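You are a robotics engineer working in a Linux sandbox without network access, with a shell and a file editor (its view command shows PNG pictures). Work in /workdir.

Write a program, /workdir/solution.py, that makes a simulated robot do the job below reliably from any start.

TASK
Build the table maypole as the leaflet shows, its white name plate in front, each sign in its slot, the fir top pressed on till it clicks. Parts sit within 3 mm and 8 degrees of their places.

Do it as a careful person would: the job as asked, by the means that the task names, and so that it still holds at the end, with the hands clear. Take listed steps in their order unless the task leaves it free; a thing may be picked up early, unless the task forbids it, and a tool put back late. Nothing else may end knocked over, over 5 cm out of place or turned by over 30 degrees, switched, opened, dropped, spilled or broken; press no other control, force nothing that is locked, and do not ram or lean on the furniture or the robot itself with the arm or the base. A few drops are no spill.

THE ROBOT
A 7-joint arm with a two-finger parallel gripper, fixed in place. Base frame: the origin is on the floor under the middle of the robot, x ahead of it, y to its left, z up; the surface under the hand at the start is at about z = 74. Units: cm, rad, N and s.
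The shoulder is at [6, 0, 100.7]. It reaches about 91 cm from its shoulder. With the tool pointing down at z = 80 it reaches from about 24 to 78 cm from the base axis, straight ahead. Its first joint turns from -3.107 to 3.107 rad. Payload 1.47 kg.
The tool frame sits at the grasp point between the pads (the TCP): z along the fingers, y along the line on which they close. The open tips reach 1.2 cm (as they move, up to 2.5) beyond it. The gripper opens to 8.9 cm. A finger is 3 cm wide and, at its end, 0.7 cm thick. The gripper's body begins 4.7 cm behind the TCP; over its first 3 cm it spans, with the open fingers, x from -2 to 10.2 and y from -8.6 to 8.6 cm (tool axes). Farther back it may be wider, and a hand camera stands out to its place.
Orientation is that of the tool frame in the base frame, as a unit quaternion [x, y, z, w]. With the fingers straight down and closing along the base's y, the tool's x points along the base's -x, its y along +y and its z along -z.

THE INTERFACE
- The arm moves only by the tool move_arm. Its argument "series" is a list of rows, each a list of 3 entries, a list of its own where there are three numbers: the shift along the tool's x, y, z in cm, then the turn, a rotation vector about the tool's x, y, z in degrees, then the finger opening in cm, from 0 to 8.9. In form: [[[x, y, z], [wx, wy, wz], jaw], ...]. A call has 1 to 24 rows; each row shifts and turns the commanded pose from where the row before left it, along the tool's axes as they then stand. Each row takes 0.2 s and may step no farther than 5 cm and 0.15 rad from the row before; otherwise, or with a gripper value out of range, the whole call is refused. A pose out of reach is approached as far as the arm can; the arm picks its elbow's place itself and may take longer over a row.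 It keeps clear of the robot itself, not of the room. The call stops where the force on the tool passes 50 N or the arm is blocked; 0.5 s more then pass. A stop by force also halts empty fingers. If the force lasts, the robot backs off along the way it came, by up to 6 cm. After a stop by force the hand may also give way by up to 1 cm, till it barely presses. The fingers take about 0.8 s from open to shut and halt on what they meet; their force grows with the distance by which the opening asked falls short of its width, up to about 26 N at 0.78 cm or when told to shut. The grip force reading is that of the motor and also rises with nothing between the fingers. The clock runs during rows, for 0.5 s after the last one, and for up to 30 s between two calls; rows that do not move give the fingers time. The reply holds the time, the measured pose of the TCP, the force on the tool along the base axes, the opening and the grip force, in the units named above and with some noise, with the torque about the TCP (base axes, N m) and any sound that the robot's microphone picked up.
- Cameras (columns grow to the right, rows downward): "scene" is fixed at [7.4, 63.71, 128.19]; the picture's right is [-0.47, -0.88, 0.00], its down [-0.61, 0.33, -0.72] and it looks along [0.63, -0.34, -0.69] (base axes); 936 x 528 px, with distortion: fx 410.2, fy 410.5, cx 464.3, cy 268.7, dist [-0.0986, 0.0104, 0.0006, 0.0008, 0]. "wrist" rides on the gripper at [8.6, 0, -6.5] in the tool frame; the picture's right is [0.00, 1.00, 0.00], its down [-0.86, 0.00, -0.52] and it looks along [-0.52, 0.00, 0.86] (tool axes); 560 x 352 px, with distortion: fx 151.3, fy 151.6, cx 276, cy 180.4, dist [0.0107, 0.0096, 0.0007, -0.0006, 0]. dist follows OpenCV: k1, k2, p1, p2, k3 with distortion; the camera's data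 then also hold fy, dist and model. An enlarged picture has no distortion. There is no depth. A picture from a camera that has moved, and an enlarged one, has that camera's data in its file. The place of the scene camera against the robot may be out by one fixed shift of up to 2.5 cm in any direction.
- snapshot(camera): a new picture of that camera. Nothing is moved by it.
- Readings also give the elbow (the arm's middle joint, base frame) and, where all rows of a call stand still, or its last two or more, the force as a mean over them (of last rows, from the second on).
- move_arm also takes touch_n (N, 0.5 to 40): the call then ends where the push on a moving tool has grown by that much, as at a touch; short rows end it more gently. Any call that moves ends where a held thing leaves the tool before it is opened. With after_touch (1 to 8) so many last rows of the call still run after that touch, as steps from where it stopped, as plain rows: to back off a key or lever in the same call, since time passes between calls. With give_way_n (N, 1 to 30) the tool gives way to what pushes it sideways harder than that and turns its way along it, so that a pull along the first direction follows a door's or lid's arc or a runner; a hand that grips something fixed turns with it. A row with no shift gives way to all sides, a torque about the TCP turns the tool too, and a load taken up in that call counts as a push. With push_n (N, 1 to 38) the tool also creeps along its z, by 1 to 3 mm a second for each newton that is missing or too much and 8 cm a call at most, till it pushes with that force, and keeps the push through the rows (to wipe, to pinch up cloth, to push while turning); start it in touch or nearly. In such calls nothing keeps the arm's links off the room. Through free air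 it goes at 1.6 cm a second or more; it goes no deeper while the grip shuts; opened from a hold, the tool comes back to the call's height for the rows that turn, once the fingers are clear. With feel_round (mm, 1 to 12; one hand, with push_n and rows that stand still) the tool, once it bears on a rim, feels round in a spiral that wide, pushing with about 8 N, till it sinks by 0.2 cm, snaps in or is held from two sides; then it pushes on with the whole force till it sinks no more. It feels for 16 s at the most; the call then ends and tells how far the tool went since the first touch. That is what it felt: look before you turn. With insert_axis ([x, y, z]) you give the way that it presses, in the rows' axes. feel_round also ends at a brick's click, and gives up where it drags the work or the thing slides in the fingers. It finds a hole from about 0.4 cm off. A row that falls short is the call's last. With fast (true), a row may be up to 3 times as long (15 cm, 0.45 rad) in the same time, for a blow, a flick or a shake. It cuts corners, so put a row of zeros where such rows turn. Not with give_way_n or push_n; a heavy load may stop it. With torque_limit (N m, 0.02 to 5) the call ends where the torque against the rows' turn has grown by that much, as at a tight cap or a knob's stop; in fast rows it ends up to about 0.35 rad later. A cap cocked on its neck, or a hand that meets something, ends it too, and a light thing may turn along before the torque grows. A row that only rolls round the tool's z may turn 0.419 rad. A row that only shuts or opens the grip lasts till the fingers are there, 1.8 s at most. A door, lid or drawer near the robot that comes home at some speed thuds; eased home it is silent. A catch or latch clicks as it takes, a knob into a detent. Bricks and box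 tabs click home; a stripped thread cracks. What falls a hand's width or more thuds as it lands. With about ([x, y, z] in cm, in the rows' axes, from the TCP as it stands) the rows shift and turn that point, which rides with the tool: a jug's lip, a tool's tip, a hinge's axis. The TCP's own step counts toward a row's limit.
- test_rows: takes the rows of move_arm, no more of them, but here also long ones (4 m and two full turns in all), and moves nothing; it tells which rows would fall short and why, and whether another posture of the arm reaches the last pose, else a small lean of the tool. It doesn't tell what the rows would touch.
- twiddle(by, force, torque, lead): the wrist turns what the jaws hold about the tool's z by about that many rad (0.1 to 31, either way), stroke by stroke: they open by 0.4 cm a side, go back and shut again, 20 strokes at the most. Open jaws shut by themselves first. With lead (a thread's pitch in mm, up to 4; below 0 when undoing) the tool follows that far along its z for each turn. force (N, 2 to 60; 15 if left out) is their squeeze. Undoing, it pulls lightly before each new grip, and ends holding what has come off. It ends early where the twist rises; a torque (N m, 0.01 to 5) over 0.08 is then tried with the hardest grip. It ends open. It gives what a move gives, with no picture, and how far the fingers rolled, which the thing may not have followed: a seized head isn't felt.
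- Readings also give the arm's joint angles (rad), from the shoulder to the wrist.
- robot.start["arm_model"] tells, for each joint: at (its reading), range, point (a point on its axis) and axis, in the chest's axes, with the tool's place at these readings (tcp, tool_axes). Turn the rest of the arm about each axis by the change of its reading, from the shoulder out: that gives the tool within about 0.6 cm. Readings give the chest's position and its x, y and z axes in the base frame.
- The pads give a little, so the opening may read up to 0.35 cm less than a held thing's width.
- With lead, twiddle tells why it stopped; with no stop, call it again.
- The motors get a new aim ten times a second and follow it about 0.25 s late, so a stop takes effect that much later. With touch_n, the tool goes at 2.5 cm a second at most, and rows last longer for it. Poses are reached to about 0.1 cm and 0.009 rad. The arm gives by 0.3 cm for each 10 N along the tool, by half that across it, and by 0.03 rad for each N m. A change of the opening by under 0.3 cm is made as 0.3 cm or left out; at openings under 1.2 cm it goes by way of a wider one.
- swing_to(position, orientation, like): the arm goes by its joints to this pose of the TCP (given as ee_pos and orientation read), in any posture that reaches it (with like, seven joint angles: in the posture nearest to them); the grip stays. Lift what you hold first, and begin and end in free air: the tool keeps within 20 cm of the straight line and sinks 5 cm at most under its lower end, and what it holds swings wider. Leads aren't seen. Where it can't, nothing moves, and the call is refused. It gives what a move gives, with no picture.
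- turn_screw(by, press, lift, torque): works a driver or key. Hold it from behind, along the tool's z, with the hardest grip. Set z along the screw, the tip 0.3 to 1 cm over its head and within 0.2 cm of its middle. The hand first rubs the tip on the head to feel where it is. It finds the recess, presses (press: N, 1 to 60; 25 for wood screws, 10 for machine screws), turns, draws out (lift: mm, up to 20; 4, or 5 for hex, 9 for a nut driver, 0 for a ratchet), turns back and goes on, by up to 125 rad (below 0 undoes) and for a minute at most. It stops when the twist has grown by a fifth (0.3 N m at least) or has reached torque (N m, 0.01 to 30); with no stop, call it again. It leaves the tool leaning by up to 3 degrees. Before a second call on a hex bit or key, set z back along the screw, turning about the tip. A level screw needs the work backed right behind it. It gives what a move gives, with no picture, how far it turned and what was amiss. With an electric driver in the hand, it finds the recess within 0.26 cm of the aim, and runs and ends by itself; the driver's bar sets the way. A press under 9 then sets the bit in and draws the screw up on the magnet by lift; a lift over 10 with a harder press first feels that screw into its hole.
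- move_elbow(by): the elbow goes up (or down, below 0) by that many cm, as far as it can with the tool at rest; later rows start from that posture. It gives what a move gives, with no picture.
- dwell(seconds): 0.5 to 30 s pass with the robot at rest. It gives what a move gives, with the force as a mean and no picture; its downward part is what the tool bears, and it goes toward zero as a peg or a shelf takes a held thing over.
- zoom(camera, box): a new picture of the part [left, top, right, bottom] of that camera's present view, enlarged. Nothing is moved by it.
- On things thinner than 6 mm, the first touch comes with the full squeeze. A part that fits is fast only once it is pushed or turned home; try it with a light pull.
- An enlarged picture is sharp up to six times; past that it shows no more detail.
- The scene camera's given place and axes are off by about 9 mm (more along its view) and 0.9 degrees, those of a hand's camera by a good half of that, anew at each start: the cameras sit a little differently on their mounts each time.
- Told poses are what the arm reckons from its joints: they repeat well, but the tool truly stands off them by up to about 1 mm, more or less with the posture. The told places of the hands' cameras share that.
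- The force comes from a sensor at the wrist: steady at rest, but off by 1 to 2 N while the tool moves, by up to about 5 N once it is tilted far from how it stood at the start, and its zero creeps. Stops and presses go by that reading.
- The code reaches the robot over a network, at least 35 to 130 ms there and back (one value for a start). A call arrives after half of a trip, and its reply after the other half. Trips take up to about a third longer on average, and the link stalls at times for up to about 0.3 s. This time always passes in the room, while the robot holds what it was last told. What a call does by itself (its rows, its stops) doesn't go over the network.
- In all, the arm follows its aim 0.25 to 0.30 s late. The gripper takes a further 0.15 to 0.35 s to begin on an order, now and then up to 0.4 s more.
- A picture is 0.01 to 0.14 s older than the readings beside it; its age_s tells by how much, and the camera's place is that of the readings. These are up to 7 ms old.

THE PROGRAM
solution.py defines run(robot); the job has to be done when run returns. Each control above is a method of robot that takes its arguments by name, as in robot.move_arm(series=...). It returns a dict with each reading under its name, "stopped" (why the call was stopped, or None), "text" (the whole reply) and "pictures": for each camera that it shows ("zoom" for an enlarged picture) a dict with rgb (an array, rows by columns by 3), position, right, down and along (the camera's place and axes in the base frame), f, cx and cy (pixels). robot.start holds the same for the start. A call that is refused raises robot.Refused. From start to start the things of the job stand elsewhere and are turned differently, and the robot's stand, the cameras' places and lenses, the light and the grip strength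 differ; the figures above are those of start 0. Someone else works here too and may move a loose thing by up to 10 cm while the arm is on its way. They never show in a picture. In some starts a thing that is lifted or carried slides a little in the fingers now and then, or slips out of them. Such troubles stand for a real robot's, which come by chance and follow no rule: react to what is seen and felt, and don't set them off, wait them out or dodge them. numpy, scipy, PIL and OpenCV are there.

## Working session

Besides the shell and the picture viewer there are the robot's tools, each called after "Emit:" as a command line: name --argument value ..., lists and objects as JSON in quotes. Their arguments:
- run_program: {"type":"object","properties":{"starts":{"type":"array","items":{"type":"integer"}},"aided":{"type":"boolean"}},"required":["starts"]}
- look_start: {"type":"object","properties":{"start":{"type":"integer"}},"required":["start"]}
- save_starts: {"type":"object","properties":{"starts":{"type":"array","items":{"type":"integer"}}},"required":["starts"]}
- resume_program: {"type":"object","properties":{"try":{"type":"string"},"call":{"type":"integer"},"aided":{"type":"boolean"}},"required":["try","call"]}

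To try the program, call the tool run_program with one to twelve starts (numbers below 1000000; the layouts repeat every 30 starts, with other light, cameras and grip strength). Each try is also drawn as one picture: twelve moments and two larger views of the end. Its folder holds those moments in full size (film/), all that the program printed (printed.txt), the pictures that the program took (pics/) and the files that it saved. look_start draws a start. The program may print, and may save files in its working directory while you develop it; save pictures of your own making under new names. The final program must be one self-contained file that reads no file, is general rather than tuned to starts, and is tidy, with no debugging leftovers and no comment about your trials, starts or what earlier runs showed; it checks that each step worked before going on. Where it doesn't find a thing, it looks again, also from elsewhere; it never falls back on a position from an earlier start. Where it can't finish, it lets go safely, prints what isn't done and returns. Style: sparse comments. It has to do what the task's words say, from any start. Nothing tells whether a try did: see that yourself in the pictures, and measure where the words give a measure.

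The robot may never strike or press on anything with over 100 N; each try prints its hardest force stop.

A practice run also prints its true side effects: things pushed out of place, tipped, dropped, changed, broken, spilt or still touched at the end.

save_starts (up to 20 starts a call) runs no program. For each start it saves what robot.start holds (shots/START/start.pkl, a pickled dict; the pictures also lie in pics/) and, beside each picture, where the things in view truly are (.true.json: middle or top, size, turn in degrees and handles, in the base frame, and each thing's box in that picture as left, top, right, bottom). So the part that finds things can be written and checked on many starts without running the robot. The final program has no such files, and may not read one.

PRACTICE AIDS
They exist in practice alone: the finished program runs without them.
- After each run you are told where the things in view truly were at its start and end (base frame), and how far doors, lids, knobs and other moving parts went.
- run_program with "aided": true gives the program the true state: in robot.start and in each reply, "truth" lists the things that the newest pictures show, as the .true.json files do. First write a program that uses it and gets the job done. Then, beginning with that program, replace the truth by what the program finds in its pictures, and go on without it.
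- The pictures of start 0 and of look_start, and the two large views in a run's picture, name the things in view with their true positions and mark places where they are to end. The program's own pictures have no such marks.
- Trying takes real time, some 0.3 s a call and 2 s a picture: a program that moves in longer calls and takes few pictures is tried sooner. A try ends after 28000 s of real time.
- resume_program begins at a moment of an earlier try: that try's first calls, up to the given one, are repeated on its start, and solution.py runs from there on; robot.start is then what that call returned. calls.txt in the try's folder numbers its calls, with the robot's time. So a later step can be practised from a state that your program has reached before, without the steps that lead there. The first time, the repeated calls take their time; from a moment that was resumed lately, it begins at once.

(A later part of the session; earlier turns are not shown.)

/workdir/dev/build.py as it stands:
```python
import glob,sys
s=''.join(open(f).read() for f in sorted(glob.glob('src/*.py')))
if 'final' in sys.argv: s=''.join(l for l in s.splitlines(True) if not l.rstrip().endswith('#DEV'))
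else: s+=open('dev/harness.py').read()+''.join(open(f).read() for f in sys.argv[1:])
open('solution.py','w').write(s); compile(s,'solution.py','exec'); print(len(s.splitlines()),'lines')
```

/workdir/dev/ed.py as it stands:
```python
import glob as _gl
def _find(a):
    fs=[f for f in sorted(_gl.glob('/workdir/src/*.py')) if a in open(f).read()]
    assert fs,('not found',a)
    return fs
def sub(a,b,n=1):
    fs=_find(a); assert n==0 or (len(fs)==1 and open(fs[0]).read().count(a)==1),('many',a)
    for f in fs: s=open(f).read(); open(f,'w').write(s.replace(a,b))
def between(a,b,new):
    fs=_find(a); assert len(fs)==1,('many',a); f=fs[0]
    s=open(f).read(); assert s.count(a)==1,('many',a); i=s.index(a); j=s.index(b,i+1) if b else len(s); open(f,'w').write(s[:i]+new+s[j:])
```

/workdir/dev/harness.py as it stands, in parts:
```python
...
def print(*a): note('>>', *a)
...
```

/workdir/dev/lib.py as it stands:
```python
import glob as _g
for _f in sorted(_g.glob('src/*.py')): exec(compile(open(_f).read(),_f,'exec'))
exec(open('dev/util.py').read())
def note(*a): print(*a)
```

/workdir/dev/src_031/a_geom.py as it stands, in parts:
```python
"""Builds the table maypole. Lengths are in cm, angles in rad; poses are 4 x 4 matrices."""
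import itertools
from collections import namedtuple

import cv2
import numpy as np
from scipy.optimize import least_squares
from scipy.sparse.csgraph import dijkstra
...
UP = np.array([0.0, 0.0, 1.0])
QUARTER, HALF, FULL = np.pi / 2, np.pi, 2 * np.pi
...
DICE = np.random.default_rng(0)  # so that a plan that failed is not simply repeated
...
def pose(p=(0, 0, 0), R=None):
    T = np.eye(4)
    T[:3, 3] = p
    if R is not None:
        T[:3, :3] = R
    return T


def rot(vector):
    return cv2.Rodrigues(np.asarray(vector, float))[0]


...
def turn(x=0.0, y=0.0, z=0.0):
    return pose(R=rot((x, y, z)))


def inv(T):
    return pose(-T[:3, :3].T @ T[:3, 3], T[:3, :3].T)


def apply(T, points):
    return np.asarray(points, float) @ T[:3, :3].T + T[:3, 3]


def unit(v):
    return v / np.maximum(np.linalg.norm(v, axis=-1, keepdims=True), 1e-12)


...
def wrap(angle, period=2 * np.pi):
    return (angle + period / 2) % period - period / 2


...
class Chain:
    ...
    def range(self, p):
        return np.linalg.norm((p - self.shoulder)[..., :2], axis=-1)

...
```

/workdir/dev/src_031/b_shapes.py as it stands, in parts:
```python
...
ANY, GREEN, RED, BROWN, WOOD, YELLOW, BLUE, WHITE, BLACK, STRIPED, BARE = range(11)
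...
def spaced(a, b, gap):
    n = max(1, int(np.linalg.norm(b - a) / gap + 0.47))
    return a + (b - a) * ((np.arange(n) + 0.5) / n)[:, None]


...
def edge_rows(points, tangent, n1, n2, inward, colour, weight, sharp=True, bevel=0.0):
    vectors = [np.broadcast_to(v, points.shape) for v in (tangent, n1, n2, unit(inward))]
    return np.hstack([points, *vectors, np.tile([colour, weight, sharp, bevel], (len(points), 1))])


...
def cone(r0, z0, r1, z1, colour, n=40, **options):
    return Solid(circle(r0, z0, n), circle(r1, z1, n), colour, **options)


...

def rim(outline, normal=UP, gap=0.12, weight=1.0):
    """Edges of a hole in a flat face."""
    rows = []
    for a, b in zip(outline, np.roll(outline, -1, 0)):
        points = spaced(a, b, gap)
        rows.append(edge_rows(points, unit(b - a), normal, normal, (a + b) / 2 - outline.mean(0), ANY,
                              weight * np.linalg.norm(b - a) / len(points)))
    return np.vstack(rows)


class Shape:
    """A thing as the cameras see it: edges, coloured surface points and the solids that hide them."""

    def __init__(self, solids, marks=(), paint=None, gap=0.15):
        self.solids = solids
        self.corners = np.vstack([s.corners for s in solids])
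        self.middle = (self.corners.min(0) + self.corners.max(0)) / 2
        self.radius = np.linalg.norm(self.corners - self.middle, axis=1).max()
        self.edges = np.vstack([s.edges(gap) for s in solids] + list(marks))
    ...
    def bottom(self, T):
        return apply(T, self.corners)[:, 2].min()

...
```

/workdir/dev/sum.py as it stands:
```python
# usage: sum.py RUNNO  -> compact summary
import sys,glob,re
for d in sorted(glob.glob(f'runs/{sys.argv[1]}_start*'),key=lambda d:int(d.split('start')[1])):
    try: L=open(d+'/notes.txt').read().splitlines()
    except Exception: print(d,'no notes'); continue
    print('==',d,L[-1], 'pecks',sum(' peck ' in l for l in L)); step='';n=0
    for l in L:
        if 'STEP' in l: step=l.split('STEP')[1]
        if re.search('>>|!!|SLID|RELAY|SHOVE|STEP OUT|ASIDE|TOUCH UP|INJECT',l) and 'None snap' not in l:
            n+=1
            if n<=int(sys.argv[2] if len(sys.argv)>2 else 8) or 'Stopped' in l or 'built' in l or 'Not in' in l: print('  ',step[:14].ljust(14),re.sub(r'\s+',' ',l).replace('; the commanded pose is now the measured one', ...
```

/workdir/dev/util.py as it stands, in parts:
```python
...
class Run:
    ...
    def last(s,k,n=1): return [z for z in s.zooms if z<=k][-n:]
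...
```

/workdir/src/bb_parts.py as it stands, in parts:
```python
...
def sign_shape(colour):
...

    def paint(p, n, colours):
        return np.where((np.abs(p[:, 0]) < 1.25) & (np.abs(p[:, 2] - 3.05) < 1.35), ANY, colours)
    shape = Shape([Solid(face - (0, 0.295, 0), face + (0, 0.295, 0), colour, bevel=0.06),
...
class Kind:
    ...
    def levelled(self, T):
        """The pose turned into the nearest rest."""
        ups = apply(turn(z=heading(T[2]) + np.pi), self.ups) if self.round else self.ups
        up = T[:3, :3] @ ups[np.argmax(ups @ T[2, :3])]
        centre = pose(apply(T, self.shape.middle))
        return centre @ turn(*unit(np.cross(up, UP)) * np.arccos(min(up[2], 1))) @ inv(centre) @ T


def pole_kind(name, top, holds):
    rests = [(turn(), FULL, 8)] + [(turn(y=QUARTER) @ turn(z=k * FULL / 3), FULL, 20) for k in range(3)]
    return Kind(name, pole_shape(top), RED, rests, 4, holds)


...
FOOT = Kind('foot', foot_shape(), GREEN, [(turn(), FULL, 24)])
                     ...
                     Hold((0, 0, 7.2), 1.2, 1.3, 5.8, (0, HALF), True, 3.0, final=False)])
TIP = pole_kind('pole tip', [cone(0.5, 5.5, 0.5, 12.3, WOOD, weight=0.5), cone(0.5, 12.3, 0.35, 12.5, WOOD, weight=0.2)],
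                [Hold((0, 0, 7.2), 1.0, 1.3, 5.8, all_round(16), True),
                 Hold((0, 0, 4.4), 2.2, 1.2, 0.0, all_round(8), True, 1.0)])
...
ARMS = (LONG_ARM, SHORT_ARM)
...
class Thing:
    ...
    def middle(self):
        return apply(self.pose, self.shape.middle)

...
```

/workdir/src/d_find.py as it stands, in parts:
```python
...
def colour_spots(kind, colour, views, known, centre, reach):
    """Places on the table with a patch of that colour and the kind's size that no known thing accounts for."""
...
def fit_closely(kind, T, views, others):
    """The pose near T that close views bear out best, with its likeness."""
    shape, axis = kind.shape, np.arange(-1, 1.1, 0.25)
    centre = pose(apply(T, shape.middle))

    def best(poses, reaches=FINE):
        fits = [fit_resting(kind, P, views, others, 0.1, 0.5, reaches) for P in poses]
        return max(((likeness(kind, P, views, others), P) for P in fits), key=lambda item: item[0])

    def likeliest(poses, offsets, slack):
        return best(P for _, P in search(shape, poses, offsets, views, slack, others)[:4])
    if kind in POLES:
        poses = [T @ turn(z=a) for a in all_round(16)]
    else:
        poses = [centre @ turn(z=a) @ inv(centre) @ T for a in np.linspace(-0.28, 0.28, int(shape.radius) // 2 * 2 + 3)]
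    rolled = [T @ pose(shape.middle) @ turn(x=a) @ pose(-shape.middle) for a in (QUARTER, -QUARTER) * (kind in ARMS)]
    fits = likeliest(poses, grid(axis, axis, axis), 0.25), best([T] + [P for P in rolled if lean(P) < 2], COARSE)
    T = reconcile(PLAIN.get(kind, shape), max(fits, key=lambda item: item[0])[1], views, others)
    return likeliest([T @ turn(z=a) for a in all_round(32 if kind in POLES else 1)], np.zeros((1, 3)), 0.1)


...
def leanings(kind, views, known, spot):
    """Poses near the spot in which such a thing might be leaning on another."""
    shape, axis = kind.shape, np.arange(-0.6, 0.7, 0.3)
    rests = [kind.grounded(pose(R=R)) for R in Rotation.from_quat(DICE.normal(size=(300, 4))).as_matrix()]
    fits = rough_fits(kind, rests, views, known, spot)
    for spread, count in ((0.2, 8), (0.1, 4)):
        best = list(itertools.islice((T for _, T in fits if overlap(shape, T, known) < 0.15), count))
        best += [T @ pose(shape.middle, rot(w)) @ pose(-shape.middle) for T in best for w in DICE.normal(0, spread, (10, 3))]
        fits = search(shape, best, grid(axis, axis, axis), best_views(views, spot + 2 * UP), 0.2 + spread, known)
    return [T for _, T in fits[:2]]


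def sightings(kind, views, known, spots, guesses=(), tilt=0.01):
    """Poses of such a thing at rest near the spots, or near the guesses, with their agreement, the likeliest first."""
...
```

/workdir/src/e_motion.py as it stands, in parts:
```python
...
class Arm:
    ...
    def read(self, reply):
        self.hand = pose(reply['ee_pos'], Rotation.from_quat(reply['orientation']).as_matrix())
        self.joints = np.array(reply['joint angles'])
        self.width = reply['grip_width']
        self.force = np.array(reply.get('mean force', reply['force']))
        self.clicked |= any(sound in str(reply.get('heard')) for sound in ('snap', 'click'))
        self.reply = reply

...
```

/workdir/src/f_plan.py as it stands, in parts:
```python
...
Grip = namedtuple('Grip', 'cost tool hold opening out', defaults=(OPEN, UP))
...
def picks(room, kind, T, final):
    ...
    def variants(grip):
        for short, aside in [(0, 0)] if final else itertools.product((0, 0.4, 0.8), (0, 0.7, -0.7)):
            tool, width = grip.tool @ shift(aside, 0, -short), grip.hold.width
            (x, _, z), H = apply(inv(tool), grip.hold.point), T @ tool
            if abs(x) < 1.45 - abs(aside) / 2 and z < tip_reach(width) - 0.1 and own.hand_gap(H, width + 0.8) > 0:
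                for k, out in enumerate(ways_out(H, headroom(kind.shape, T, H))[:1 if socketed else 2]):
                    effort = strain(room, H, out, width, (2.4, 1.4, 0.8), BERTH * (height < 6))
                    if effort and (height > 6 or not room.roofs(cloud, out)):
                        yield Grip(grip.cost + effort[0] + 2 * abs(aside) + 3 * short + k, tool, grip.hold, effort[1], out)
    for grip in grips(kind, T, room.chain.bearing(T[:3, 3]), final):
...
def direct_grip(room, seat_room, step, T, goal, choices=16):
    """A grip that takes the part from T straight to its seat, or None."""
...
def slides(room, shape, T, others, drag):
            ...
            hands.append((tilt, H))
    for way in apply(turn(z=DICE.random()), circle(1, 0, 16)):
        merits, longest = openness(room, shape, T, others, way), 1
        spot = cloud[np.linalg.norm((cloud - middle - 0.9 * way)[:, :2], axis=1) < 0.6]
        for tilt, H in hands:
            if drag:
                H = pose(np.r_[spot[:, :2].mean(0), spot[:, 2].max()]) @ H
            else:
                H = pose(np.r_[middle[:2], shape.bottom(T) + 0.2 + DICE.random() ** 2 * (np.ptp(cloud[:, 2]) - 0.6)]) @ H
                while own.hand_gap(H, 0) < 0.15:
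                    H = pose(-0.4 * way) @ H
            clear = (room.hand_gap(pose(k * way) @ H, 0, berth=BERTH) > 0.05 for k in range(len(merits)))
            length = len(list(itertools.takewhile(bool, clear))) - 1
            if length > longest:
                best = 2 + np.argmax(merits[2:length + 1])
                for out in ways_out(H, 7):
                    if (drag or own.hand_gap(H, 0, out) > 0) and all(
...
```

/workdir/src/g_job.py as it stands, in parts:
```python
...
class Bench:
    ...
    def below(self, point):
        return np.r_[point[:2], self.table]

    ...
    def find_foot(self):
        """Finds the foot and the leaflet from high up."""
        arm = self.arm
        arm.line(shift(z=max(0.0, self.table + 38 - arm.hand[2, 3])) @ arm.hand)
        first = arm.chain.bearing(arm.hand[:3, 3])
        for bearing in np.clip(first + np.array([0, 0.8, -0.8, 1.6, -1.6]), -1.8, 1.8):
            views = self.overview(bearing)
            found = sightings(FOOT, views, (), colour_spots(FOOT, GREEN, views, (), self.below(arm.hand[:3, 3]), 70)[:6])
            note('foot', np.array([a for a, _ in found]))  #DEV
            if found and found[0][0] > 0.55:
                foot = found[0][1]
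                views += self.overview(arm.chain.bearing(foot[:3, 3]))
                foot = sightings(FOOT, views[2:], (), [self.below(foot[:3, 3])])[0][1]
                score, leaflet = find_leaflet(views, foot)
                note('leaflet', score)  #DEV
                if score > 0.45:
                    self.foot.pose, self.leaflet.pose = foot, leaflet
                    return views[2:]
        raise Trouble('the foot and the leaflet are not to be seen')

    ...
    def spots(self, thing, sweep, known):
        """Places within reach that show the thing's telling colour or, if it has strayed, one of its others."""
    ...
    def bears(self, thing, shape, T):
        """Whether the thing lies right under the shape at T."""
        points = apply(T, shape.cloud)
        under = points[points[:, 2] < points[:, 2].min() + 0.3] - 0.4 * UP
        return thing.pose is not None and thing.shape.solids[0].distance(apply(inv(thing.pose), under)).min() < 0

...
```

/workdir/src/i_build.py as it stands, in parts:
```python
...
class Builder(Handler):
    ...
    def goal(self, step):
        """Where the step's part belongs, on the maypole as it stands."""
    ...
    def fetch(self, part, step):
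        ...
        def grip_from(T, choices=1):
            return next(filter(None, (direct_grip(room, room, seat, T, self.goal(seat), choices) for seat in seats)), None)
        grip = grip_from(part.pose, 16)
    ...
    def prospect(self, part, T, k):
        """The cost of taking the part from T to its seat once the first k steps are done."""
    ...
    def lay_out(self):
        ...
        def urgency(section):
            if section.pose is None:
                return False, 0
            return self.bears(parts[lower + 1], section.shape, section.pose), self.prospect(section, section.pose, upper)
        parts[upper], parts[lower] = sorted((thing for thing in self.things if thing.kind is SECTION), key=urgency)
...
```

```bash
cd /workdir && python3 - <<'E'
exec(open('dev/ed.py').read())
sub("TIP = pole_kind('pole tip', [cone(0.5, 5.5, 0.5, 12.3, WOOD, weight=0.5), cone","TIP = pole_kind('pole tip',\n                [cone(0.5, 5.5, 0.5, 12.3, WOOD, weight=0.5), cone")
sub("best += [T @ pose(shape.middle, rot(w)) @ pose(-shape.middle) for T in best for w in DICE.normal(0, spread, (10, 3))]",
    "best += [T @ pivot(shape.middle, w) for T in best for w in DICE.normal(0, spread, (10, 3))]")
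sub('''def inv(T):''','''def pivot(point, vector):
    """A turn about the point."""
    return pose(point, rot(vector)) @ pose(-point)


def inv(T):''')
sub('''        centre = pose(apply(T, self.shape.middle))
        return centre @ turn(*unit(np.cross(up, UP)) * np.arccos(min(up[2], 1))) @ inv(centre) @ T
''','''        return pivot(apply(T, self.shape.middle), unit(np.cross(up, UP)) * np.arccos(min(up[2], 1))) @ T
''')
sub('''np.arange(-1, 1.1, 0.25)
    centre = pose(apply(T, shape.middle))
''','''np.arange(-1, 1.1, 0.25)
''')
sub('''        poses = [centre @ turn(z=a) @ inv(centre) @ T for a in np.linspace(-0.28, 0.28, int(shape.radius) // 2 * 2 + 3)]
''','''        angles = np.linspace(-0.28, 0.28, int(shape.radius) // 2 * 2 + 3)
        poses = [pivot(apply(T, shape.middle), a * UP) @ T for a in angles]
''')
sub("[T @ pose(shape.middle) @ turn(x=a) @ pose(-shape.middle) for a in (QUARTER, -QUARTER) * (kind in ARMS)]","[T @ pivot(shape.middle, (a, 0, 0)) for a in (QUARTER, -QUARTER) if kind in ARMS]")
sub('''yield Grip(grip.cost + effort[0] + 2 * abs(aside) + 3 * short + k, tool, grip.hold, effort[1], out)''',
'''cost = grip.cost + effort[0] + 2 * abs(aside) + 3 * short + k
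                        yield Grip(cost, tool, grip.hold, effort[1], out)''')
sub('''H = pose(np.r_[middle[:2], shape.bottom(T) + 0.2 + DICE.random() ** 2 * (np.ptp(cloud[:, 2]) - 0.6)]) @ H''',
'''level = shape.bottom(T) + 0.2 + DICE.random() ** 2 * (np.ptp(cloud[:, 2]) - 0.6)
                H = pose(np.r_[middle[:2], level]) @ H''')
sub('''found = sightings(FOOT, views, (), colour_spots(FOOT, GREEN, views, (), self.below(arm.hand[:3, 3]), 70)[:6])''',
'''spots = colour_spots(FOOT, GREEN, views, (), self.below(arm.hand[:3, 3]), 70)
            found = sightings(FOOT, views, (), spots[:6])''')
sub('''return next(filter(None, (direct_grip(room, room, seat, T, self.goal(seat), choices) for seat in seats)), None)''',
'''options = (direct_grip(room, room, seat, T, self.goal(seat), choices) for seat in seats)
            return next(filter(None, options), None)''')
sub('''return self.bears(parts[lower + 1], section.shape, section.pose), self.prospect(section, section.pose, upper)''',
'''in_the_way = self.bears(parts[lower + 1], section.shape, section.pose)
            return in_the_way, self.prospect(section, section.pose, upper)''')
between("def rim(outline","class Shape:",'''def rim(corners, gap=0.12):
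    """Edges of a hole in a top face."""
    rows = []
    for a, b in zip(corners, np.roll(corners, -1, 0)):
        points = spaced(a, b, gap)
        rows.append(edge_rows(points, unit(b - a), UP, UP, (a + b) / 2 - corners.mean(0), ANY,
                              np.linalg.norm(b - a) / len(points)))
    return np.vstack(rows)


''')
sub('''    def paint(p, n, colours):
        return np.where((np.abs(p[:, 0])''','''    def paint(p, _, colours):
        return np.where((np.abs(p[:, 0])''')
sub('''"""Builds the table maypole. Lengths are in cm, angles in rad; poses are 4 x 4 matrices."""
''','''"""Builds the table maypole.

The wrist camera finds the parts by fitting models of them to its pictures. Each part is measured before it is taken,
in the fingers and again on its seat, and is lowered by touch. Lengths are in cm, angles in rad; poses are 4 x 4
matrices, T for a thing and H for the hand.
"""
''')
E
grep -n "rim(" src/*.py | cut -c1-150; python3 dev/build.py final && python3 dev/lint.py; python3 dev/build.py
```

```text
src/b_shapes.py:103:def rim(corners, gap=0.12):
src/bb_parts.py:23:    return Shape([box(length - 0.08, 1.97, 0, 1.18, BROWN)], [rim(hole) for hole in holes])
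src/bb_parts.py:44:    return Shape([cone(0.9, 0, 0.9, 2.8, WHITE)] + ring + spokes, [rim(circle(0.54, 2.8))])
src/bb_parts.py:161:               HOLDER: Shape(HOLDER.shape.solids, [rim(apply(T, rectangle(1.6, 0.8, 1.1))) for T in HOLDER_SLOTS])}
2186 lines
2259 lines
```

Emit:
run_program --starts '[41,50,51,53,55,56]' --aided true

```text
start 41: the program ran to its end; ended at 1263 s after 870 calls; force stops 0; side effects: none; picture: runs/033_start41/film.png
truly, at the start (base frame, cm): striped pole section middle [21.3, 37.8, 78.2], turned -175.0 degrees; long cross arm middle [10.2, 53.9, 74.6], turned 131.0 degrees; striped pole section middle [29.7, 70.6, 78.2], turned 73.0 degrees; short cross arm middle [40.2, 53.5, 74.6], turned 42.0 degrees; striped pole tip middle [24.8, 58.4, 81.4], turned -20.0 degrees; blue stein sign middle [58.2, 12.3, 77.0], turned -28.0 degrees; yellow skep sign middle [49.2, 9.8, 77.0], turned -28.0 degrees; white heart sign middle [64.3, 9.2, 77.0], turned -28.0 degrees; green fir sign middle [61.3, 3.5, 77.0], turned -28.0 degrees; red bell sign middle [55.3, 6.6, 77.0], turned -28.0 degrees; black flower sign middle [52.2, 15.5, 77.0], turned -28.0 degrees; large wreath middle [58.4, 38.7, 75.4], turned -135.0 degrees; small wreath middle [66.7, 20.7, 75.4], turned 3.0 degrees; little fir top middle [68.9, 0.5, 76.8], turned -27.0 degrees; peg board middle [24.8, 58.4, 75.2], turned -20.0 degrees; maypole foot middle [41.0, 35.4, 76.1], turned -45.0 degrees
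truly, at the end (base frame, cm): striped pole section middle [41.1, 35.4, 87.3], turned 135.0 degrees; long cross arm middle [41.0, 35.3, 82.5], turned -45.0 degrees; striped pole section middle [41.0, 35.4, 80.6], turned 45.0 degrees; short cross arm middle [41.0, 35.4, 89.2], turned 136.0 degrees; striped pole tip middle [41.1, 35.4, 96.0], turned -45.0 degrees; blue stein sign middle [34.7, 41.7, 84.5], turned -45.0 degrees; yellow skep sign middle [37.8, 38.6, 84.5], turned -45.0 degrees; white heart sign middle [44.3, 32.1, 84.5], turned -46.0 degrees; green fir sign middle [47.4, 29.0, 84.5], turned -45.0 degrees; red bell sign middle [37.7, 38.5, 91.2], turned -44.0 degrees; black flower sign middle [44.3, 32.2, 91.2], turned -45.0 degrees; large wreath middle [41.1, 35.4, 96.7], turned -135.0 degrees; small wreath middle [41.2, 35.4, 99.5], turned 45.0 degrees; little fir top middle [41.1, 35.4, 103.8], turned 16.0 degrees

start 50: the program ran to its end; ended at 1304 s after 909 calls; force stops 0; side effects: none; picture: runs/033_start50/film.png
truly, at the start (base frame, cm): striped pole section middle [38.3, 48.5, 78.2], turned 71.0 degrees; long cross arm middle [22.9, 38.8, 74.6], turned 151.0 degrees; striped pole section middle [26.2, 60.7, 78.2], turned -170.0 degrees; short cross arm middle [32.2, 74.6, 74.6], turned -52.0 degrees; striped pole tip middle [32.0, 65.3, 81.4], turned -44.0 degrees; blue stein sign middle [57.3, 22.5, 77.0], turned -25.0 degrees; yellow skep sign middle [48.4, 19.6, 77.0], turned -25.0 degrees; white heart sign middle [63.4, 19.7, 77.0], turned -25.0 degrees; green fir sign middle [60.7, 13.9, 77.0], turned -25.0 degrees; red bell sign middle [54.6, 16.7, 77.0], turned -25.0 degrees; black flower sign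 middle [51.1, 25.4, 77.0], turned -25.0 degrees; large wreath middle [67.4, 37.7, 75.4], turned -107.0 degrees; small wreath middle [73.6, 9.6, 75.4], turned 19.0 degrees; little fir top middle [82.3, 12.7, 76.8], turned -19.0 degrees; sign holder middle [55.9, 19.6, 74.8], turned -25.0 degrees; maypole foot middle [44.5, 38.9, 76.1], turned -45.0 degrees
truly, at the end (base frame, cm): striped pole section middle [44.5, 38.9, 80.6], turned 45.0 degrees; long cross arm middle [44.6, 38.9, 82.5], turned 135.0 degrees; striped pole section middle [44.6, 39.0, 87.3], turned 45.0 degrees; short cross arm middle [44.6, 38.9, 89.2], turned -45.0 degrees; striped pole tip middle [44.6, 39.0, 96.0], turned -45.0 degrees; blue stein sign middle [38.3, 45.3, 84.5], turned -45.0 degrees; yellow skep sign middle [41.4, 42.2, 84.5], turned -45.0 degrees; white heart sign middle [47.8, 35.7, 84.5], turned -46.0 degrees; green fir sign middle [50.8, 32.5, 84.5], turned -46.0 degrees; red bell sign middle [41.3, 42.1, 91.2], turned -44.0 degrees; black flower sign middle [47.8, 35.7, 91.2], turned 135.0 degrees; large wreath middle [44.6, 39.0, 96.7], turned -132.0 degrees; small wreath middle [44.7, 39.0, 99.5], turned 45.0 degrees; little fir top middle [44.6, 39.0, 103.8], turned 12.0 degrees

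start 51: the program ran to its end; ended at 1204 s after 851 calls; force stops 0; side effects: none; picture: runs/033_start51/film.png
truly, at the start (base frame, cm): striped pole section middle [13.8, 66.8, 78.2], turned 9.0 degrees; long cross arm middle [5.9, 60.0, 74.6], turned -17.0 degrees; striped pole section middle [40.6, 60.1, 78.2], turned -168.0 degrees; short cross arm middle [29.1, 50.1, 74.6], turned 5.0 degrees; striped pole tip middle [28.8, 69.1, 81.4], turned -58.0 degrees; blue stein sign middle [58.6, 19.1, 77.0], turned -36.0 degrees; yellow skep sign middle [49.4, 17.9, 77.0], turned -36.0 degrees; white heart sign middle [64.1, 15.1, 77.0], turned -36.0 degrees; green fir sign middle [60.4, 10.0, 77.0], turned -36.0 degrees; red bell sign middle [54.9, 13.9, 77.0], turned -36.0 degrees; black flower sign middle [53.1, 23.1, 77.0], turned -36.0 degrees; large wreath middle [58.5, 39.5, 75.4], turned -69.0 degrees; small wreath middle [80.3, 19.8, 75.4], turned -83.0 degrees; little fir top middle [75.2, 33.7, 76.8], turned -27.0 degrees; sign holder middle [56.7, 16.5, 74.8], turned -36.0 degrees
truly, at the end (base frame, cm): striped pole section middle [41.1, 42.4, 87.3], turned -45.0 degrees; long cross arm middle [41.0, 42.4, 82.5], turned -45.0 degrees; striped pole section middle [41.0, 42.4, 80.6], turned 135.0 degrees; short cross arm middle [41.0, 42.4, 89.2], turned -45.0 degrees; striped pole tip middle [41.1, 42.4, 96.0], turned -45.0 degrees; blue stein sign middle [34.7, 48.8, 84.5], turned -44.0 degrees; yellow skep sign middle [37.8, 45.6, 84.5], turned -45.0 degrees; white heart sign middle [44.2, 39.1, 84.5], turned -48.0 degrees; green fir sign middle [47.4, 36.0, 84.5], turned -45.0 degrees; red bell sign middle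 [37.7, 45.7, 91.2], turned -43.0 degrees; black flower sign middle [44.2, 39.2, 91.2], turned -45.0 degrees; large wreath middle [41.1, 42.4, 96.7], turned -45.0 degrees; small wreath middle [41.1, 42.4, 99.5], turned -50.0 degrees; little fir top middle [41.1, 42.4, 103.8], turned -5.0 degrees

start 53: the program ran to its end; ended at 1245 s after 834 calls; force stops 0; side effects: none; picture: runs/033_start53/film.png
truly, at the start (base frame, cm): striped pole section middle [6.4, 57.6, 78.2], turned 35.0 degrees; long cross arm middle [18.0, 49.3, 74.6], turned 36.0 degrees; striped pole section middle [24.7, 79.1, 78.2], turned -153.0 degrees; short cross arm middle [14.2, 67.2, 74.6], turned -50.0 degrees; striped pole tip middle [26.3, 64.1, 81.4], turned -44.0 degrees; blue stein sign middle [50.4, 27.9, 77.0], turned -76.0 degrees; yellow skep sign middle [42.6, 33.0, 77.0], turned -76.0 degrees; white heart sign middle [52.0, 21.2, 77.0], turned -76.0 degrees; green fir sign middle [45.8, 19.7, 77.0], turned -76.0 degrees; red bell sign middle [44.2, 26.4, 77.0], turned -76.0 degrees; black flower sign middle [48.8, 34.5, 77.0], turned -76.0 degrees; large wreath middle [25.1, 31.2, 75.4], turned -16.0 degrees; small wreath middle [50.1, 46.2, 75.4], turned -107.0 degrees; little fir top middle [62.9, 33.8, 75.3], turned 18.0 degrees; sign holder middle [47.3, 27.1, 74.8], turned -76.0 degrees; maypole foot middle [33.9, 42.4, 76.1], turned -45.0 degrees
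truly, at the end (base frame, cm): striped pole section middle [33.9, 42.4, 87.3], turned -45.0 degrees; long cross arm middle [33.9, 42.5, 82.5], turned 136.0 degrees; striped pole section middle [33.9, 42.4, 80.6], turned -45.0 degrees; short cross arm middle [34.0, 42.4, 89.2], turned -44.0 degrees; striped pole tip middle [33.9, 42.4, 96.0], turned -44.0 degrees; blue stein sign middle [27.5, 48.8, 84.5], turned -45.0 degrees; yellow skep sign middle [30.7, 45.7, 84.5], turned -43.0 degrees; white heart sign middle [37.3, 39.3, 84.5], turned -44.0 degrees; green fir sign middle [40.3, 36.2, 84.5], turned -45.0 degrees; red bell sign middle [30.7, 45.6, 91.2], turned -43.0 degrees; black flower sign middle [37.3, 39.3, 91.2], turned -45.0 degrees; large wreath middle [33.9, 42.5, 96.7], turned -46.0 degrees; small wreath middle [33.9, 42.4, 99.5], turned -135.0 degrees; little fir top middle [33.9, 42.4, 103.8], turned -33.0 degrees

start 55: the program ran to its end; ended at 1166 s after 807 calls; force stops 0; side effects: none; picture: runs/033_start55/film.png
truly, at the start (base frame, cm): striped pole section middle [60.3, 53.1, 78.2], turned 38.0 degrees; long cross arm middle [39.6, 39.8, 74.6], turned 87.0 degrees; striped pole section middle [32.5, 36.8, 78.2], turned 23.0 degrees; short cross arm middle [46.5, 47.7, 74.6], turned -78.0 degrees; striped pole tip middle [56.1, 45.9, 81.4], turned -85.0 degrees; blue stein sign middle [49.3, -12.3, 77.0], turned -111.0 degrees; yellow skep sign middle [45.8, -3.7, 77.0], turned -111.0 degrees; white heart sign middle [46.8, -18.7, 77.0], turned -111.0 degrees; green fir sign middle [40.9, -16.4, 77.0], turned -111.0 degrees; red bell sign middle [43.3, -10.0, 77.0], turned -111.0 degrees; black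 flower sign middle [51.7, -6.0, 77.0], turned -111.0 degrees; large wreath middle [68.2, -1.9, 75.4], turned 79.0 degrees; small wreath middle [77.5, -18.9, 75.4], turned 57.0 degrees; little fir top middle [68.2, -26.3, 76.8], turned -70.0 degrees; maypole foot middle [49.0, 16.0, 76.1], turned -90.0 degrees; sign holder middle [46.3, -11.2, 74.8], turned -111.0 degrees
truly, at the end (base frame, cm): striped pole section middle [49.0, 16.0, 80.6], turned 0.0 degrees; long cross arm middle [49.0, 16.0, 82.5], turned 90.0 degrees; striped pole section middle [49.0, 16.0, 87.3], turned 0.0 degrees; short cross arm middle [49.0, 16.0, 89.2], turned -90.0 degrees; striped pole tip middle [49.0, 16.0, 96.0], turned -91.0 degrees; white heart sign middle [49.1, 11.4, 84.5], turned -89.0 degrees; green fir sign middle [49.1, 7.1, 84.5], turned -91.0 degrees; black flower sign middle [49.0, 11.4, 91.2], turned -90.0 degrees; large wreath middle [49.0, 16.1, 96.7], turned 89.0 degrees; small wreath middle [49.0, 16.0, 99.5], turned 86.0 degrees; little fir top middle [49.0, 16.0, 103.8], turned -33.0 degrees

start 56: the program ran to its end; ended at 1345 s after 917 calls; force stops 0; side effects: none; picture: runs/033_start56/film.png
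truly, at the start (base frame, cm): striped pole section middle [19.9, 67.6, 78.2], turned -82.0 degrees; long cross arm middle [9.4, 52.4, 74.6], turned -34.0 degrees; striped pole section middle [11.8, 60.5, 78.2], turned -12.0 degrees; short cross arm middle [16.1, 64.2, 74.6], turned -39.0 degrees; blue stein sign middle [44.4, 26.0, 77.0], turned -37.0 degrees; yellow skep sign middle [35.2, 25.0, 77.0], turned -37.0 degrees; white heart sign middle [49.9, 21.9, 77.0], turned -37.0 degrees; green fir sign middle [46.0, 16.8, 77.0], turned -37.0 degrees; red bell sign middle [40.6, 20.9, 77.0], turned -37.0 degrees; black flower sign middle [39.0, 30.1, 77.0], turned -37.0 degrees; large wreath middle [66.6, 17.8, 75.4], turned 25.0 degrees; small wreath middle [54.1, 40.8, 75.4], turned -32.0 degrees; little fir top middle [69.9, 27.9, 76.8], turned -43.0 degrees; sign holder middle [42.5, 23.4, 74.8], turned -37.0 degrees
truly, at the end (base frame, cm): striped pole section middle [30.4, 53.0, 80.6], turned -135.0 degrees; long cross arm middle [30.4, 53.1, 82.5], turned -45.0 degrees; striped pole section middle [30.4, 53.1, 87.3], turned -45.0 degrees; short cross arm middle [30.4, 53.1, 89.2], turned -46.0 degrees; striped pole tip middle [30.4, 53.1, 96.0], turned -46.0 degrees; blue stein sign middle [24.0, 59.4, 84.5], turned -45.0 degrees; white heart sign middle [33.6, 49.8, 84.5], turned -44.0 degrees; green fir sign middle [36.7, 46.7, 84.5], turned -45.0 degrees; red bell sign middle [27.2, 56.3, 91.2], turned -44.0 degrees; black flower sign middle [33.6, 49.8, 91.2], turned -46.0 degrees; large wreath middle [30.4, 53.1, 96.7], turned 45.0 degrees; small wreath middle [30.5, 53.1, 99.5], turned 41.0 degrees; little fir top middle [30.4, 53.1, 103.8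], turned 0.0 degrees
```

```bash
cd /workdir && cat > dev/judge.py <<'E'
# last seen truth of every part against its place
exec(open('dev/lib.py').read())
for d in sorted(glob.glob('runs/%s_start*'%sys.argv[1])):
    R=Run(d[5:]); last={}
    for l in R.log:
        tr=l[2].get('truth') or []
        for t in tr:
            n=t['name']
            if 'section' in n:
                if not 80<t['centre'][2]<88: continue
                n+=' low' if t['centre'][2]<84 else ' up'
            last[n]=t
    F=pose(last['maypole foot']['centre'])@turn(z=np.radians(last['maypole foot']['yaw'])); F[2,3]=0
    W={'section low':(0,80.6,90),'section up':(0,87.3,90),'long cross':(0,82.5,180),'short cross':(0,89.2,180),'stein':(-9,84.5,180),'skep':(-4.6,84.5,180),'heart':(4.6,84.5,180),'fir sign':(9,84.5,180),'bell':(-4.6,91.2,180),'flower':(4.6,91.2,180),'pole tip':(0,96,90),'large wr':(0,96.7,90),'small wr':(0,99.5,90),'fir top':(0,103.8,1)}
    E=[]
    for n,(x,z,per) in W.items():
        t=next((t for k,t in last.items() if n in k),None)
        if t is None: E.append((99,99,99,n)); continue
        E.append((np.linalg.norm(apply(inv(F),t['centre'])-(x,0,z)),abs(wrap(t['yaw']-last['maypole foot']['yaw'],per)),abs(wrap(t['tilt'],180)),n))
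    print(d[5:],*['%s %.2f'%(max(E,key=lambda e:e[i])[3],max(e[i] for e in E)) for i in range(3)],sep=' | ')
E
python3 dev/judge.py 03[23]; python3 dev/sum.py 033 | grep -v "in hand" | cut -c1-150
```

```text
032_start38 | long cross 0.14 | large wr 4.00 | section low 0.00
032_start44 | bell 0.21 | pole tip 6.00 | section low 0.00
032_start45 | stein 0.15 | large wr 1.00 | section low 0.00
032_start46 | fir sign 0.15 | small wr 4.00 | section low 0.00
032_start47 | pole tip 0.10 | large wr 4.00 | section low 0.00
032_start49 | flower 0.15 | bell 2.00 | section low 0.00
033_start41 | small wr 0.20 | short cross 1.00 | section low 0.00
033_start50 | small wr 0.22 | large wr 3.00 | section low 0.00
033_start51 | section up 0.10 | small wr 5.00 | section low 0.00
033_start53 | heart 0.21 | skep 2.00 | section low 0.00
033_start55 | fir sign 0.14 | small wr 4.00 | section low 0.00
033_start56 | skep 0.16 | small wr 4.00 | section low 0.00
== runs/033_start41 [870 1263s] cpu 241 pecks 16
    small wreath  [724 1051s] TOUCH UP [0. 0. 2.4]
    MEND black fl [869 1260s] >> The maypole is built.
== runs/033_start50 [909 1304s] cpu 264 pecks 15
    OUT short cro [50 58s] STEP OUT short cross arm
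    OUT short cro [59 116s] SHOVE [28.29 75. 77.27] [ 2.97 -0.39 0. ] [ 0.55 0.17 -0.82] [0. 0. 7.]
    OUT short cro [78 148s] RELAY [24.69 50.09 73.93] 0.0 2.0 [ 4.44 -5.59 5.48]
    pole section  [399 588s] >> Trying again: the pole section slid in the fingers
    MEND black fl [908 1300s] >> The maypole is built.
== runs/033_start51 [851 1204s] cpu 237 pecks 14
    large wreath  [666 932s] TOUCH UP [0. 0. 2.4]
    MEND black fl [850 1200s] >> The maypole is built.
== runs/033_start53 [834 1245s] cpu 260 pecks 14
    OUT yellow sk [50 63s] STEP OUT yellow skep sign
    OUT yellow sk [54 97s] RELAY [ 7.38 52.04 74.29] 1.570796326794897 3.4 [0. 0. 6.]
    MEND black fl [833 1242s] >> The maypole is built.
== runs/033_start55 [807 1166s] cpu 234 pecks 14
    MEND black fl [806 1162s] >> The maypole is built.
== runs/033_start56 [917 1345s] cpu 262 pecks 14
    OUT short cro [52 66s] STEP OUT short cross arm
    OUT short cro [58 106s] RELAY [27.62 36.11 74.04] 0.0 2.0 [0. 0. 6.]
    large wreath  [681 992s] TOUCH UP [0. 0. 2.4]
    large wreath  [701 1018s] TOUCH UP [0. 0. 2.4]
    small wreath  [738 1064s] >> Trying again: the small wreath is no longer where it was
    MEND black fl [916 1342s] >> The maypole is built.
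```

```bash
cd /workdir && cat > /tmp/t.py <<'E'
exec(open('dev/lib.py').read())
R=Run('032_start44'); prev=None
for k,l in enumerate(R.log):
    tr=[(t['name'][8:],t['centre'][2],t['yaw']) for t in l[2].get('truth') or [] if 'striped' in t['name'] and t['centre'][2]>80]
    if len(tr)==3 and tr!=prev: print(k,tr); prev=tr
E
python3 /tmp/t.py | tail -22; grep -n "STEP" runs/032_start44/notes.txt | tail -22 | cut -c1-50 | tr '\n' ' '
```

```text
669 [('pole section', 80.6, -135.0), ('pole section', 87.3, 134.0), ('pole tip', 98.2, -14.0)]
670 [('pole section', 80.6, -135.0), ('pole section', 87.3, 134.0), ('pole tip', 98.3, -14.0)]
674 [('pole section', 80.6, -135.0), ('pole section', 87.3, 134.0), ('pole tip', 97.7, -14.0)]
675 [('pole section', 80.6, -135.0), ('pole section', 87.3, 135.0), ('pole tip', 97.7, -14.0)]
677 [('pole section', 80.6, -135.0), ('pole section', 87.3, 135.0), ('pole tip', 98.4, -14.0)]
678 [('pole section', 80.6, -135.0), ('pole section', 87.3, 135.0), ('pole tip', 98.3, -90.0)]
679 [('pole section', 80.6, -135.0), ('pole section', 87.3, 135.0), ('pole tip', 97.8, -90.0)]
682 [('pole section', 80.6, -135.0), ('pole section', 87.3, 135.0), ('pole tip', 98.4, -90.0)]
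684 [('pole section', 80.6, -135.0), ('pole section', 87.3, 135.0), ('pole tip', 98.2, -52.0)]
685 [('pole section', 80.6, -135.0), ('pole section', 87.3, 135.0), ('pole tip', 97.7, -52.0)]
686 [('pole section', 80.6, -135.0), ('pole section', 87.3, 134.0), ('pole tip', 97.6, -52.0)]
687 [('pole section', 80.6, -135.0), ('pole section', 87.3, 134.0), ('pole tip', 97.7, -52.0)]
689 [('pole section', 80.6, -135.0), ('pole section', 87.3, 134.0), ('pole tip', 98.4, -52.0)]
690 [('pole section', 80.6, -135.0), ('pole section', 87.3, 134.0), ('pole tip', 98.3, -52.0)]
694 [('pole section', 80.6, -135.0), ('pole section', 87.3, 134.0), ('pole tip', 98.4, -52.0)]
695 [('pole section', 80.6, -135.0), ('pole section', 87.3, 134.0), ('pole tip', 98.3, -52.0)]
696 [('pole section', 80.7, -135.0), ('pole section', 87.3, 134.0), ('pole tip', 97.7, -52.0)]
697 [('pole section', 80.7, -135.0), ('pole section', 87.4, 133.0), ('pole tip', 97.3, -51.0)]
698 [('pole section', 80.6, -135.0), ('pole section', 87.3, 133.0), ('pole tip', 97.4, -52.0)]
699 [('pole section', 80.6, -135.0), ('pole section', 87.3, 133.0), ('pole tip', 96.8, -52.0)]
700 [('pole section', 80.6, -135.0), ('pole section', 87.3, 132.0), ('pole tip', 96.0, -52.0)]
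787 [('pole section', 80.6, -135.0), ('pole section', 87.3, 132.0), ('pole tip', 96.0, -51.0)]
146:[491 680s] STEP red bell sign 159:[532 736s] STEP black flower sign 176:[586 812s] STEP pole tip 201:[706 1007s] STEP MEND long cross arm 203:[711 1014s] STEP MEND yellow skep sign 206:[718 1026s] STEP MEND white heart sign 209:[724 1034s] STEP MEND blue stein sign 212:[730 1044s] STEP MEND green fir sign 215:[737 1056s] STEP MEND short cross arm 217:[742 1061s] STEP MEND red bell sign 220:[749 1070s] STEP MEND black flower sign 223:[753 1075s] STEP large wreath 235:[798 1146s] STEP small wreath 247:[840 1211s] STEP fir top 270:[902 1303s] STEP MEND long cross arm 272:[907 1310s] STEP MEND yellow skep sign 275:[913 1322s] STEP MEND white heart sign 278:[918 1331s] STEP MEND blue stein sign 281:[926 1343s] STEP MEND green fir sign 284:[933 1355s] STEP MEND short cross arm 286:[942 1369s] STEP MEND red bell sign 289:[947 1375s] STEP MEND black flower sign 
```

```bash
cd /workdir && sed -n 176,200p runs/032_start44/notes.txt | sed 's/  */ /g' | cut -c1-190; grep "candidates \(peg\|pole tip\)" runs/032_start44/notes.txt; grep -h "peg board" -m1 runs/03[23]_*/notes.txt | cut -c1-100; grep -h -m1 "inspect pole tip" runs/03[0-3]_*/notes.txt | sed 's/  */ /g' | cut -c1-120
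```

```text
[586 812s] STEP pole tip
[593 821s] inspect pole tip 0.84 [18.81 66.15 81.39] lean 0 yaw -45.5 err [ 0.01 -0.05 -0.01] yaw -46.0 tilt 0 0.82 free (-0.00 0.01 -0.04|-0.3 -0.0 5.9)
[593 821s] grip 0.01 1.0 3.4 tilt 0 yaw 124.5 [0. 0. 9.61]
[597 827s] take pole tip 0.76 [18.81 66.15 81.39] lean 0 yaw -45.5 err [ 0.01 -0.05 -0.01] yaw -46.0 tilt 0 (0.04 -0.07 0.00|0.0 0.0 0.0)
[600 833s] take pole tip 0.78 [18.86 66.08 81.39] lean 0 yaw -45.5 err [ 0.06 -0.12 -0.01] yaw -46.0 tilt 0 (0.00 -0.00 0.00|0.0 0.0 0.0)
[606 839s] in hand pole tip 0.81 [18.88 66.04 84.4 ] lean 0 yaw -45.5 err [-0.02 -0.06 -0.1 ] yaw -46.0 tilt 0 [0.81 0.77 0.7 ] (0.00 0.04 -0.00|-0.0 0.1 0.0)
[610 846s] mate (0.11 -0.04 0.00|-0.0 -0.0 -0.0) 0.8 [-0. 4. -0.] [-0. -3. -0.]
[613 849s] in hand pole tip 0.83 [ 30.41 38.69 100.8 ] lean 0 yaw -44.5 err [ 0.01 -0.01 -0. ] yaw -51.0 tilt 0 [0.83 0.79 0.71] (0.00 0.01 -0.01|0.0 0.0 -0.0)
[623 866s] peck [ 0. 0. -0.22] -0.22 [-0.8 0.5 0.7]
[629 878s] peck [ 0.09 0.19 -0.23] -0.24 [-1.1 0.6 0.6]
[631 879s] in hand pole tip 0.83 [30.58 38.89 98.37] lean 0 yaw -44.5 err [-0.02 -0.01 -0.03] yaw -51.0 tilt 0 [0.83 0.77 0.72] (-0.00 0.00 -0.01|-0.0 0.0 0.0)
[641 895s] peck [-0.07 0.18 -0.2 ] -0.2 [-1. 0.3 0.7]
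[646 906s] peck [ 0.05 0.05 -0.14] -0.12 [-1. 0.5 0.2]
[648 907s] in hand pole tip 0.85 [30.42 38.84 98.46] lean 0 yaw -57.3 err [ 0.02 -0.06 0.06] yaw -64.0 tilt 0 [0.85 0.8 0.72] (0.00 -0.01 -0.00|0.0 0.1 -0.0)
[658 924s] peck [ 0.01 0.08 -0.14] -0.14 [-0.8 0.3 0.8]
[665 938s] peck [-0.11 -0.03 -0.11] -0.1 [-0.9 0.3 0.5]
[667 939s] in hand pole tip 0.85 [30.26 38.91 98.4 ] lean 0 yaw -69.9 err [-0.04 -0.09 -0. ] yaw -77.0 tilt 1 [0.85 0.8 0.73] (0.00 -0.00 -0.00|0.0 0.1 -0.0)
[676 954s] peck [-0.01 0.07 -0.09] -0.13 [-0.6 0.2 0.6]
[681 966s] peck [-0.05 -0.08 -0.07] -0.1 [-0.6 0.4 0.4]
[683 967s] in hand pole tip 0.83 [30.28 38.87 98.41] lean 0 yaw -82.3 err [-0.02 -0.03 0.01] yaw -90.0 tilt 0 [0.83 0.8 0.72] (-0.00 0.00 -0.01|0.0 0.0 -0.0)
[688 978s] peck [-0.16 0.07 -0.19] -0.21 [-0.8 0. 0.3]
[699 996s] peck [-0.09 -0.07 -1.02] -0.54 [-0.5 0.4 -0.1]
[700 997s] down [-0.1 0.02 -0.03] [-0.4 0.3 3.1]
[706 1007s] inspect pole tip 0.90 [30.3 38.93 96.05] lean 0 yaw -48.0 err [-0.1 0.03 0.05] yaw -52.0 tilt 0 0.89 free (0.01 -0.00 0.00|0.1 0.3 -0.3)
[706 1007s] off seat [-0.13 -0.04 0.01] 0.0 skew 3.5
[50 64s]   candidates peg board 0.77 [18.8 66.2 75.3] 0.58 [ 80.8 -13.9  74.9] 0.55 [ 83.1 -11.6  74.9]
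[50 64s]   candidates pole tip 0.69 [18.8 66.3 81.6]
[49 58s]   candidates peg board 0.72 [53.6 56.9 75.3] 0.69 [ 81.2 -36.7  75.1] 0.61 [ 69.3 -36.8  75
[50 64s]   candidates peg board 0.77 [18.8 66.2 75.3] 0.58 [ 80.8 -13.9  74.9] 0.55 [ 83.1 -11.6  74
[50 56s]   candidates peg board 0.79 [18.8 64.4 75.1] 0.76 [78.6 -8.9 74.8] 0.58 [87.6 13.8 74.9]
[52 62s]   candidates peg board 0.80 [36.  73.3 75.3] 0.67 [88.1 -6.6 74.8] 0.62 [85.3 -9.3 74.8]
[49 55s]   candidates peg board 0.87 [14.7 62.5 75.2] 0.75 [82.  -5.8 74.8] 0.65 [80.3 -7.5 74.8]
[50 59s]   candidates peg board 0.80 [19.7 69.1 75.3] 0.51 [82.  -5.1 75.1] 0.47 [92.9  9.7 75.2]
[50 62s]   candidates peg board 0.73 [24.9 58.5 75.3] 0.60 [-20.8  72.3  75.2] 0.53 [ 91.1 -17.8  75
[50 58s]   candidates peg board 0.86 [31.9 65.2 75.2] 0.60 [-16.5  75.8  75.1]
[53 67s]   candidates peg board 0.75 [28.9 69.  75.2] 0.57 [-20.1  79.   75.2] 0.47 [ 87.8 -13.6  75
[50 63s]   candidates peg board 0.88 [26.4 64.1 75.1] 0.58 [93.7 13.2 75.2] 0.55 [91.2 10.7 75.2]
[50 63s]   candidates peg board 0.80 [56.1 46.1 75.4] 0.67 [ 79.9 -46.8  75.2] 0.56 [31.9 85.5 75.2]
[52 66s]   candidates peg board 0.85 [16.  82.1 75.5] 0.57 [88.9 22.7 75.3] 0.55 [91.  24.8 75.3]
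[766 1119s] inspect pole tip 0.80 [27.87 58.27 81.37] lean 0 yaw -50.2 err [ 0.07 0.07 -0.03] yaw -51.0 tilt 0 0.73 free
[591 867s] inspect pole tip 0.71 [33.81 63.24 81.39] lean 0 yaw -46.1 err [-0.09 0.04 -0.01] yaw -46.0 tilt 0 0.70 free 
[599 852s] inspect pole tip 0.82 [23.27 63.79 81.4 ] lean 0 yaw -59.6 err [ 0.07 -0.01 -0. ] yaw -60.0 tilt 0 0.80 free 
[552 790s] inspect pole tip 0.78 [35.5 65.72 81.4 ] lean 0 yaw -43.9 err [0. 0.12 0. ] yaw -44.0 tilt 0 0.78 free (0.03 
[561 777s] inspect pole tip 0.71 [52.76 69.02 81.36] lean 0 yaw -89.9 err [-0.04 0.12 -0.04] yaw -90.0 tilt 0 0.70 free 
[544 746s] inspect pole tip 0.66 [23.69 60.69 81.27] lean 0 yaw -62.4 err [-0.01 -0.01 -0.13] yaw -63.0 tilt 0 0.61 free
[714 1083s] inspect pole tip 0.78 [21.35 64.03 81.48] lean 0 yaw -26.4 err [0.05 0.03 0.08] yaw -26.0 tilt 0 0.78 free (
[865 1244s] inspect pole tip 0.82 [23.68 70.02 81.41] lean 0 yaw -38.8 err [-0.02 -0.08 0.01] yaw -39.0 tilt 0 0.81 free
[633 888s] inspect pole tip 0.81 [25.4 65.11 81.28] lean 0 yaw -44.7 err [ 0. 0.01 -0.12] yaw -45.0 tilt 0 0.78 free (-0
[737 1220s] inspect pole tip 0.82 [24.86 63.43 81.47] lean 0 yaw -56.1 err [ 0.06 -0.07 0.07] yaw -56.0 tilt 0 0.81 free
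[759 1126s] inspect pole tip 0.82 [23.81 82.2 81.43] lean 0 yaw -32.2 err [0.11 0.1 0.03] yaw -32.0 tilt 0 0.81 free (-0
[516 765s] inspect pole tip 0.84 [53.69 56.88 81.34] lean 0 yaw -77.4 err [ 0.09 0.08 -0.06] yaw -78.0 tilt 0 0.83 free 
[593 821s] inspect pole tip 0.84 [18.81 66.15 81.39] lean 0 yaw -45.5 err [ 0.01 -0.05 -0.01] yaw -46.0 tilt 0 0.82 free
[629 856s] inspect pole tip 0.81 [18.76 64.24 81.36] lean 0 yaw -37.3 err [-0.04 -0.06 -0.04] yaw -37.0 tilt 0 0.81 free
[556 760s] inspect pole tip 0.88 [36.05 73.02 81.34] lean 0 yaw -34.0 err [ 0.25 -0.08 -0.06] yaw -34.0 tilt 0 0.86 free
[545 733s] inspect pole tip 0.76 [14.73 62.47 81.37] lean 0 yaw -61.7 err [ 0.03 0.07 -0.03] yaw -62.0 tilt 0 0.75 free 
[543 748s] inspect pole tip 0.87 [19.67 69.14 81.32] lean 0 yaw -46.3 err [-0.03 0.04 -0.08] yaw -47.0 tilt 0 0.85 free 
[545 779s] inspect pole tip 0.84 [24.82 58.37 81.43] lean 0 yaw -19.4 err [ 0.02 -0.03 0.03] yaw -20.0 tilt 0 0.84 free 
[591 843s] inspect pole tip 0.84 [31.96 65.11 81.33] lean 0 yaw -44.2 err [-0.04 -0.19 -0.07] yaw -44.0 tilt 0 0.83 free
[536 740s] inspect pole tip 0.80 [28.8 68.99 81.39] lean 0 yaw -57.6 err [-0. -0.11 -0.01] yaw -58.0 tilt 0 0.80 free (-
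[546 803s] inspect pole tip 0.87 [26.4 64.1 81.39] lean 0 yaw -44.2 err [ 0.1 -0. -0.01] yaw -44.0 tilt 0 0.86 free (-0.
[531 750s] inspect pole tip 0.84 [56.16 45.92 81.42] lean 0 yaw -84.6 err [0.06 0.02 0.02] yaw -85.0 tilt 0 0.83 free (-
[537 781s] inspect pole tip 0.85 [16.06 82.1 81.44] lean 0 yaw -45.2 err [-0.04 0.1 0.04] yaw -45.0 tilt 0 0.84 free (-0
```

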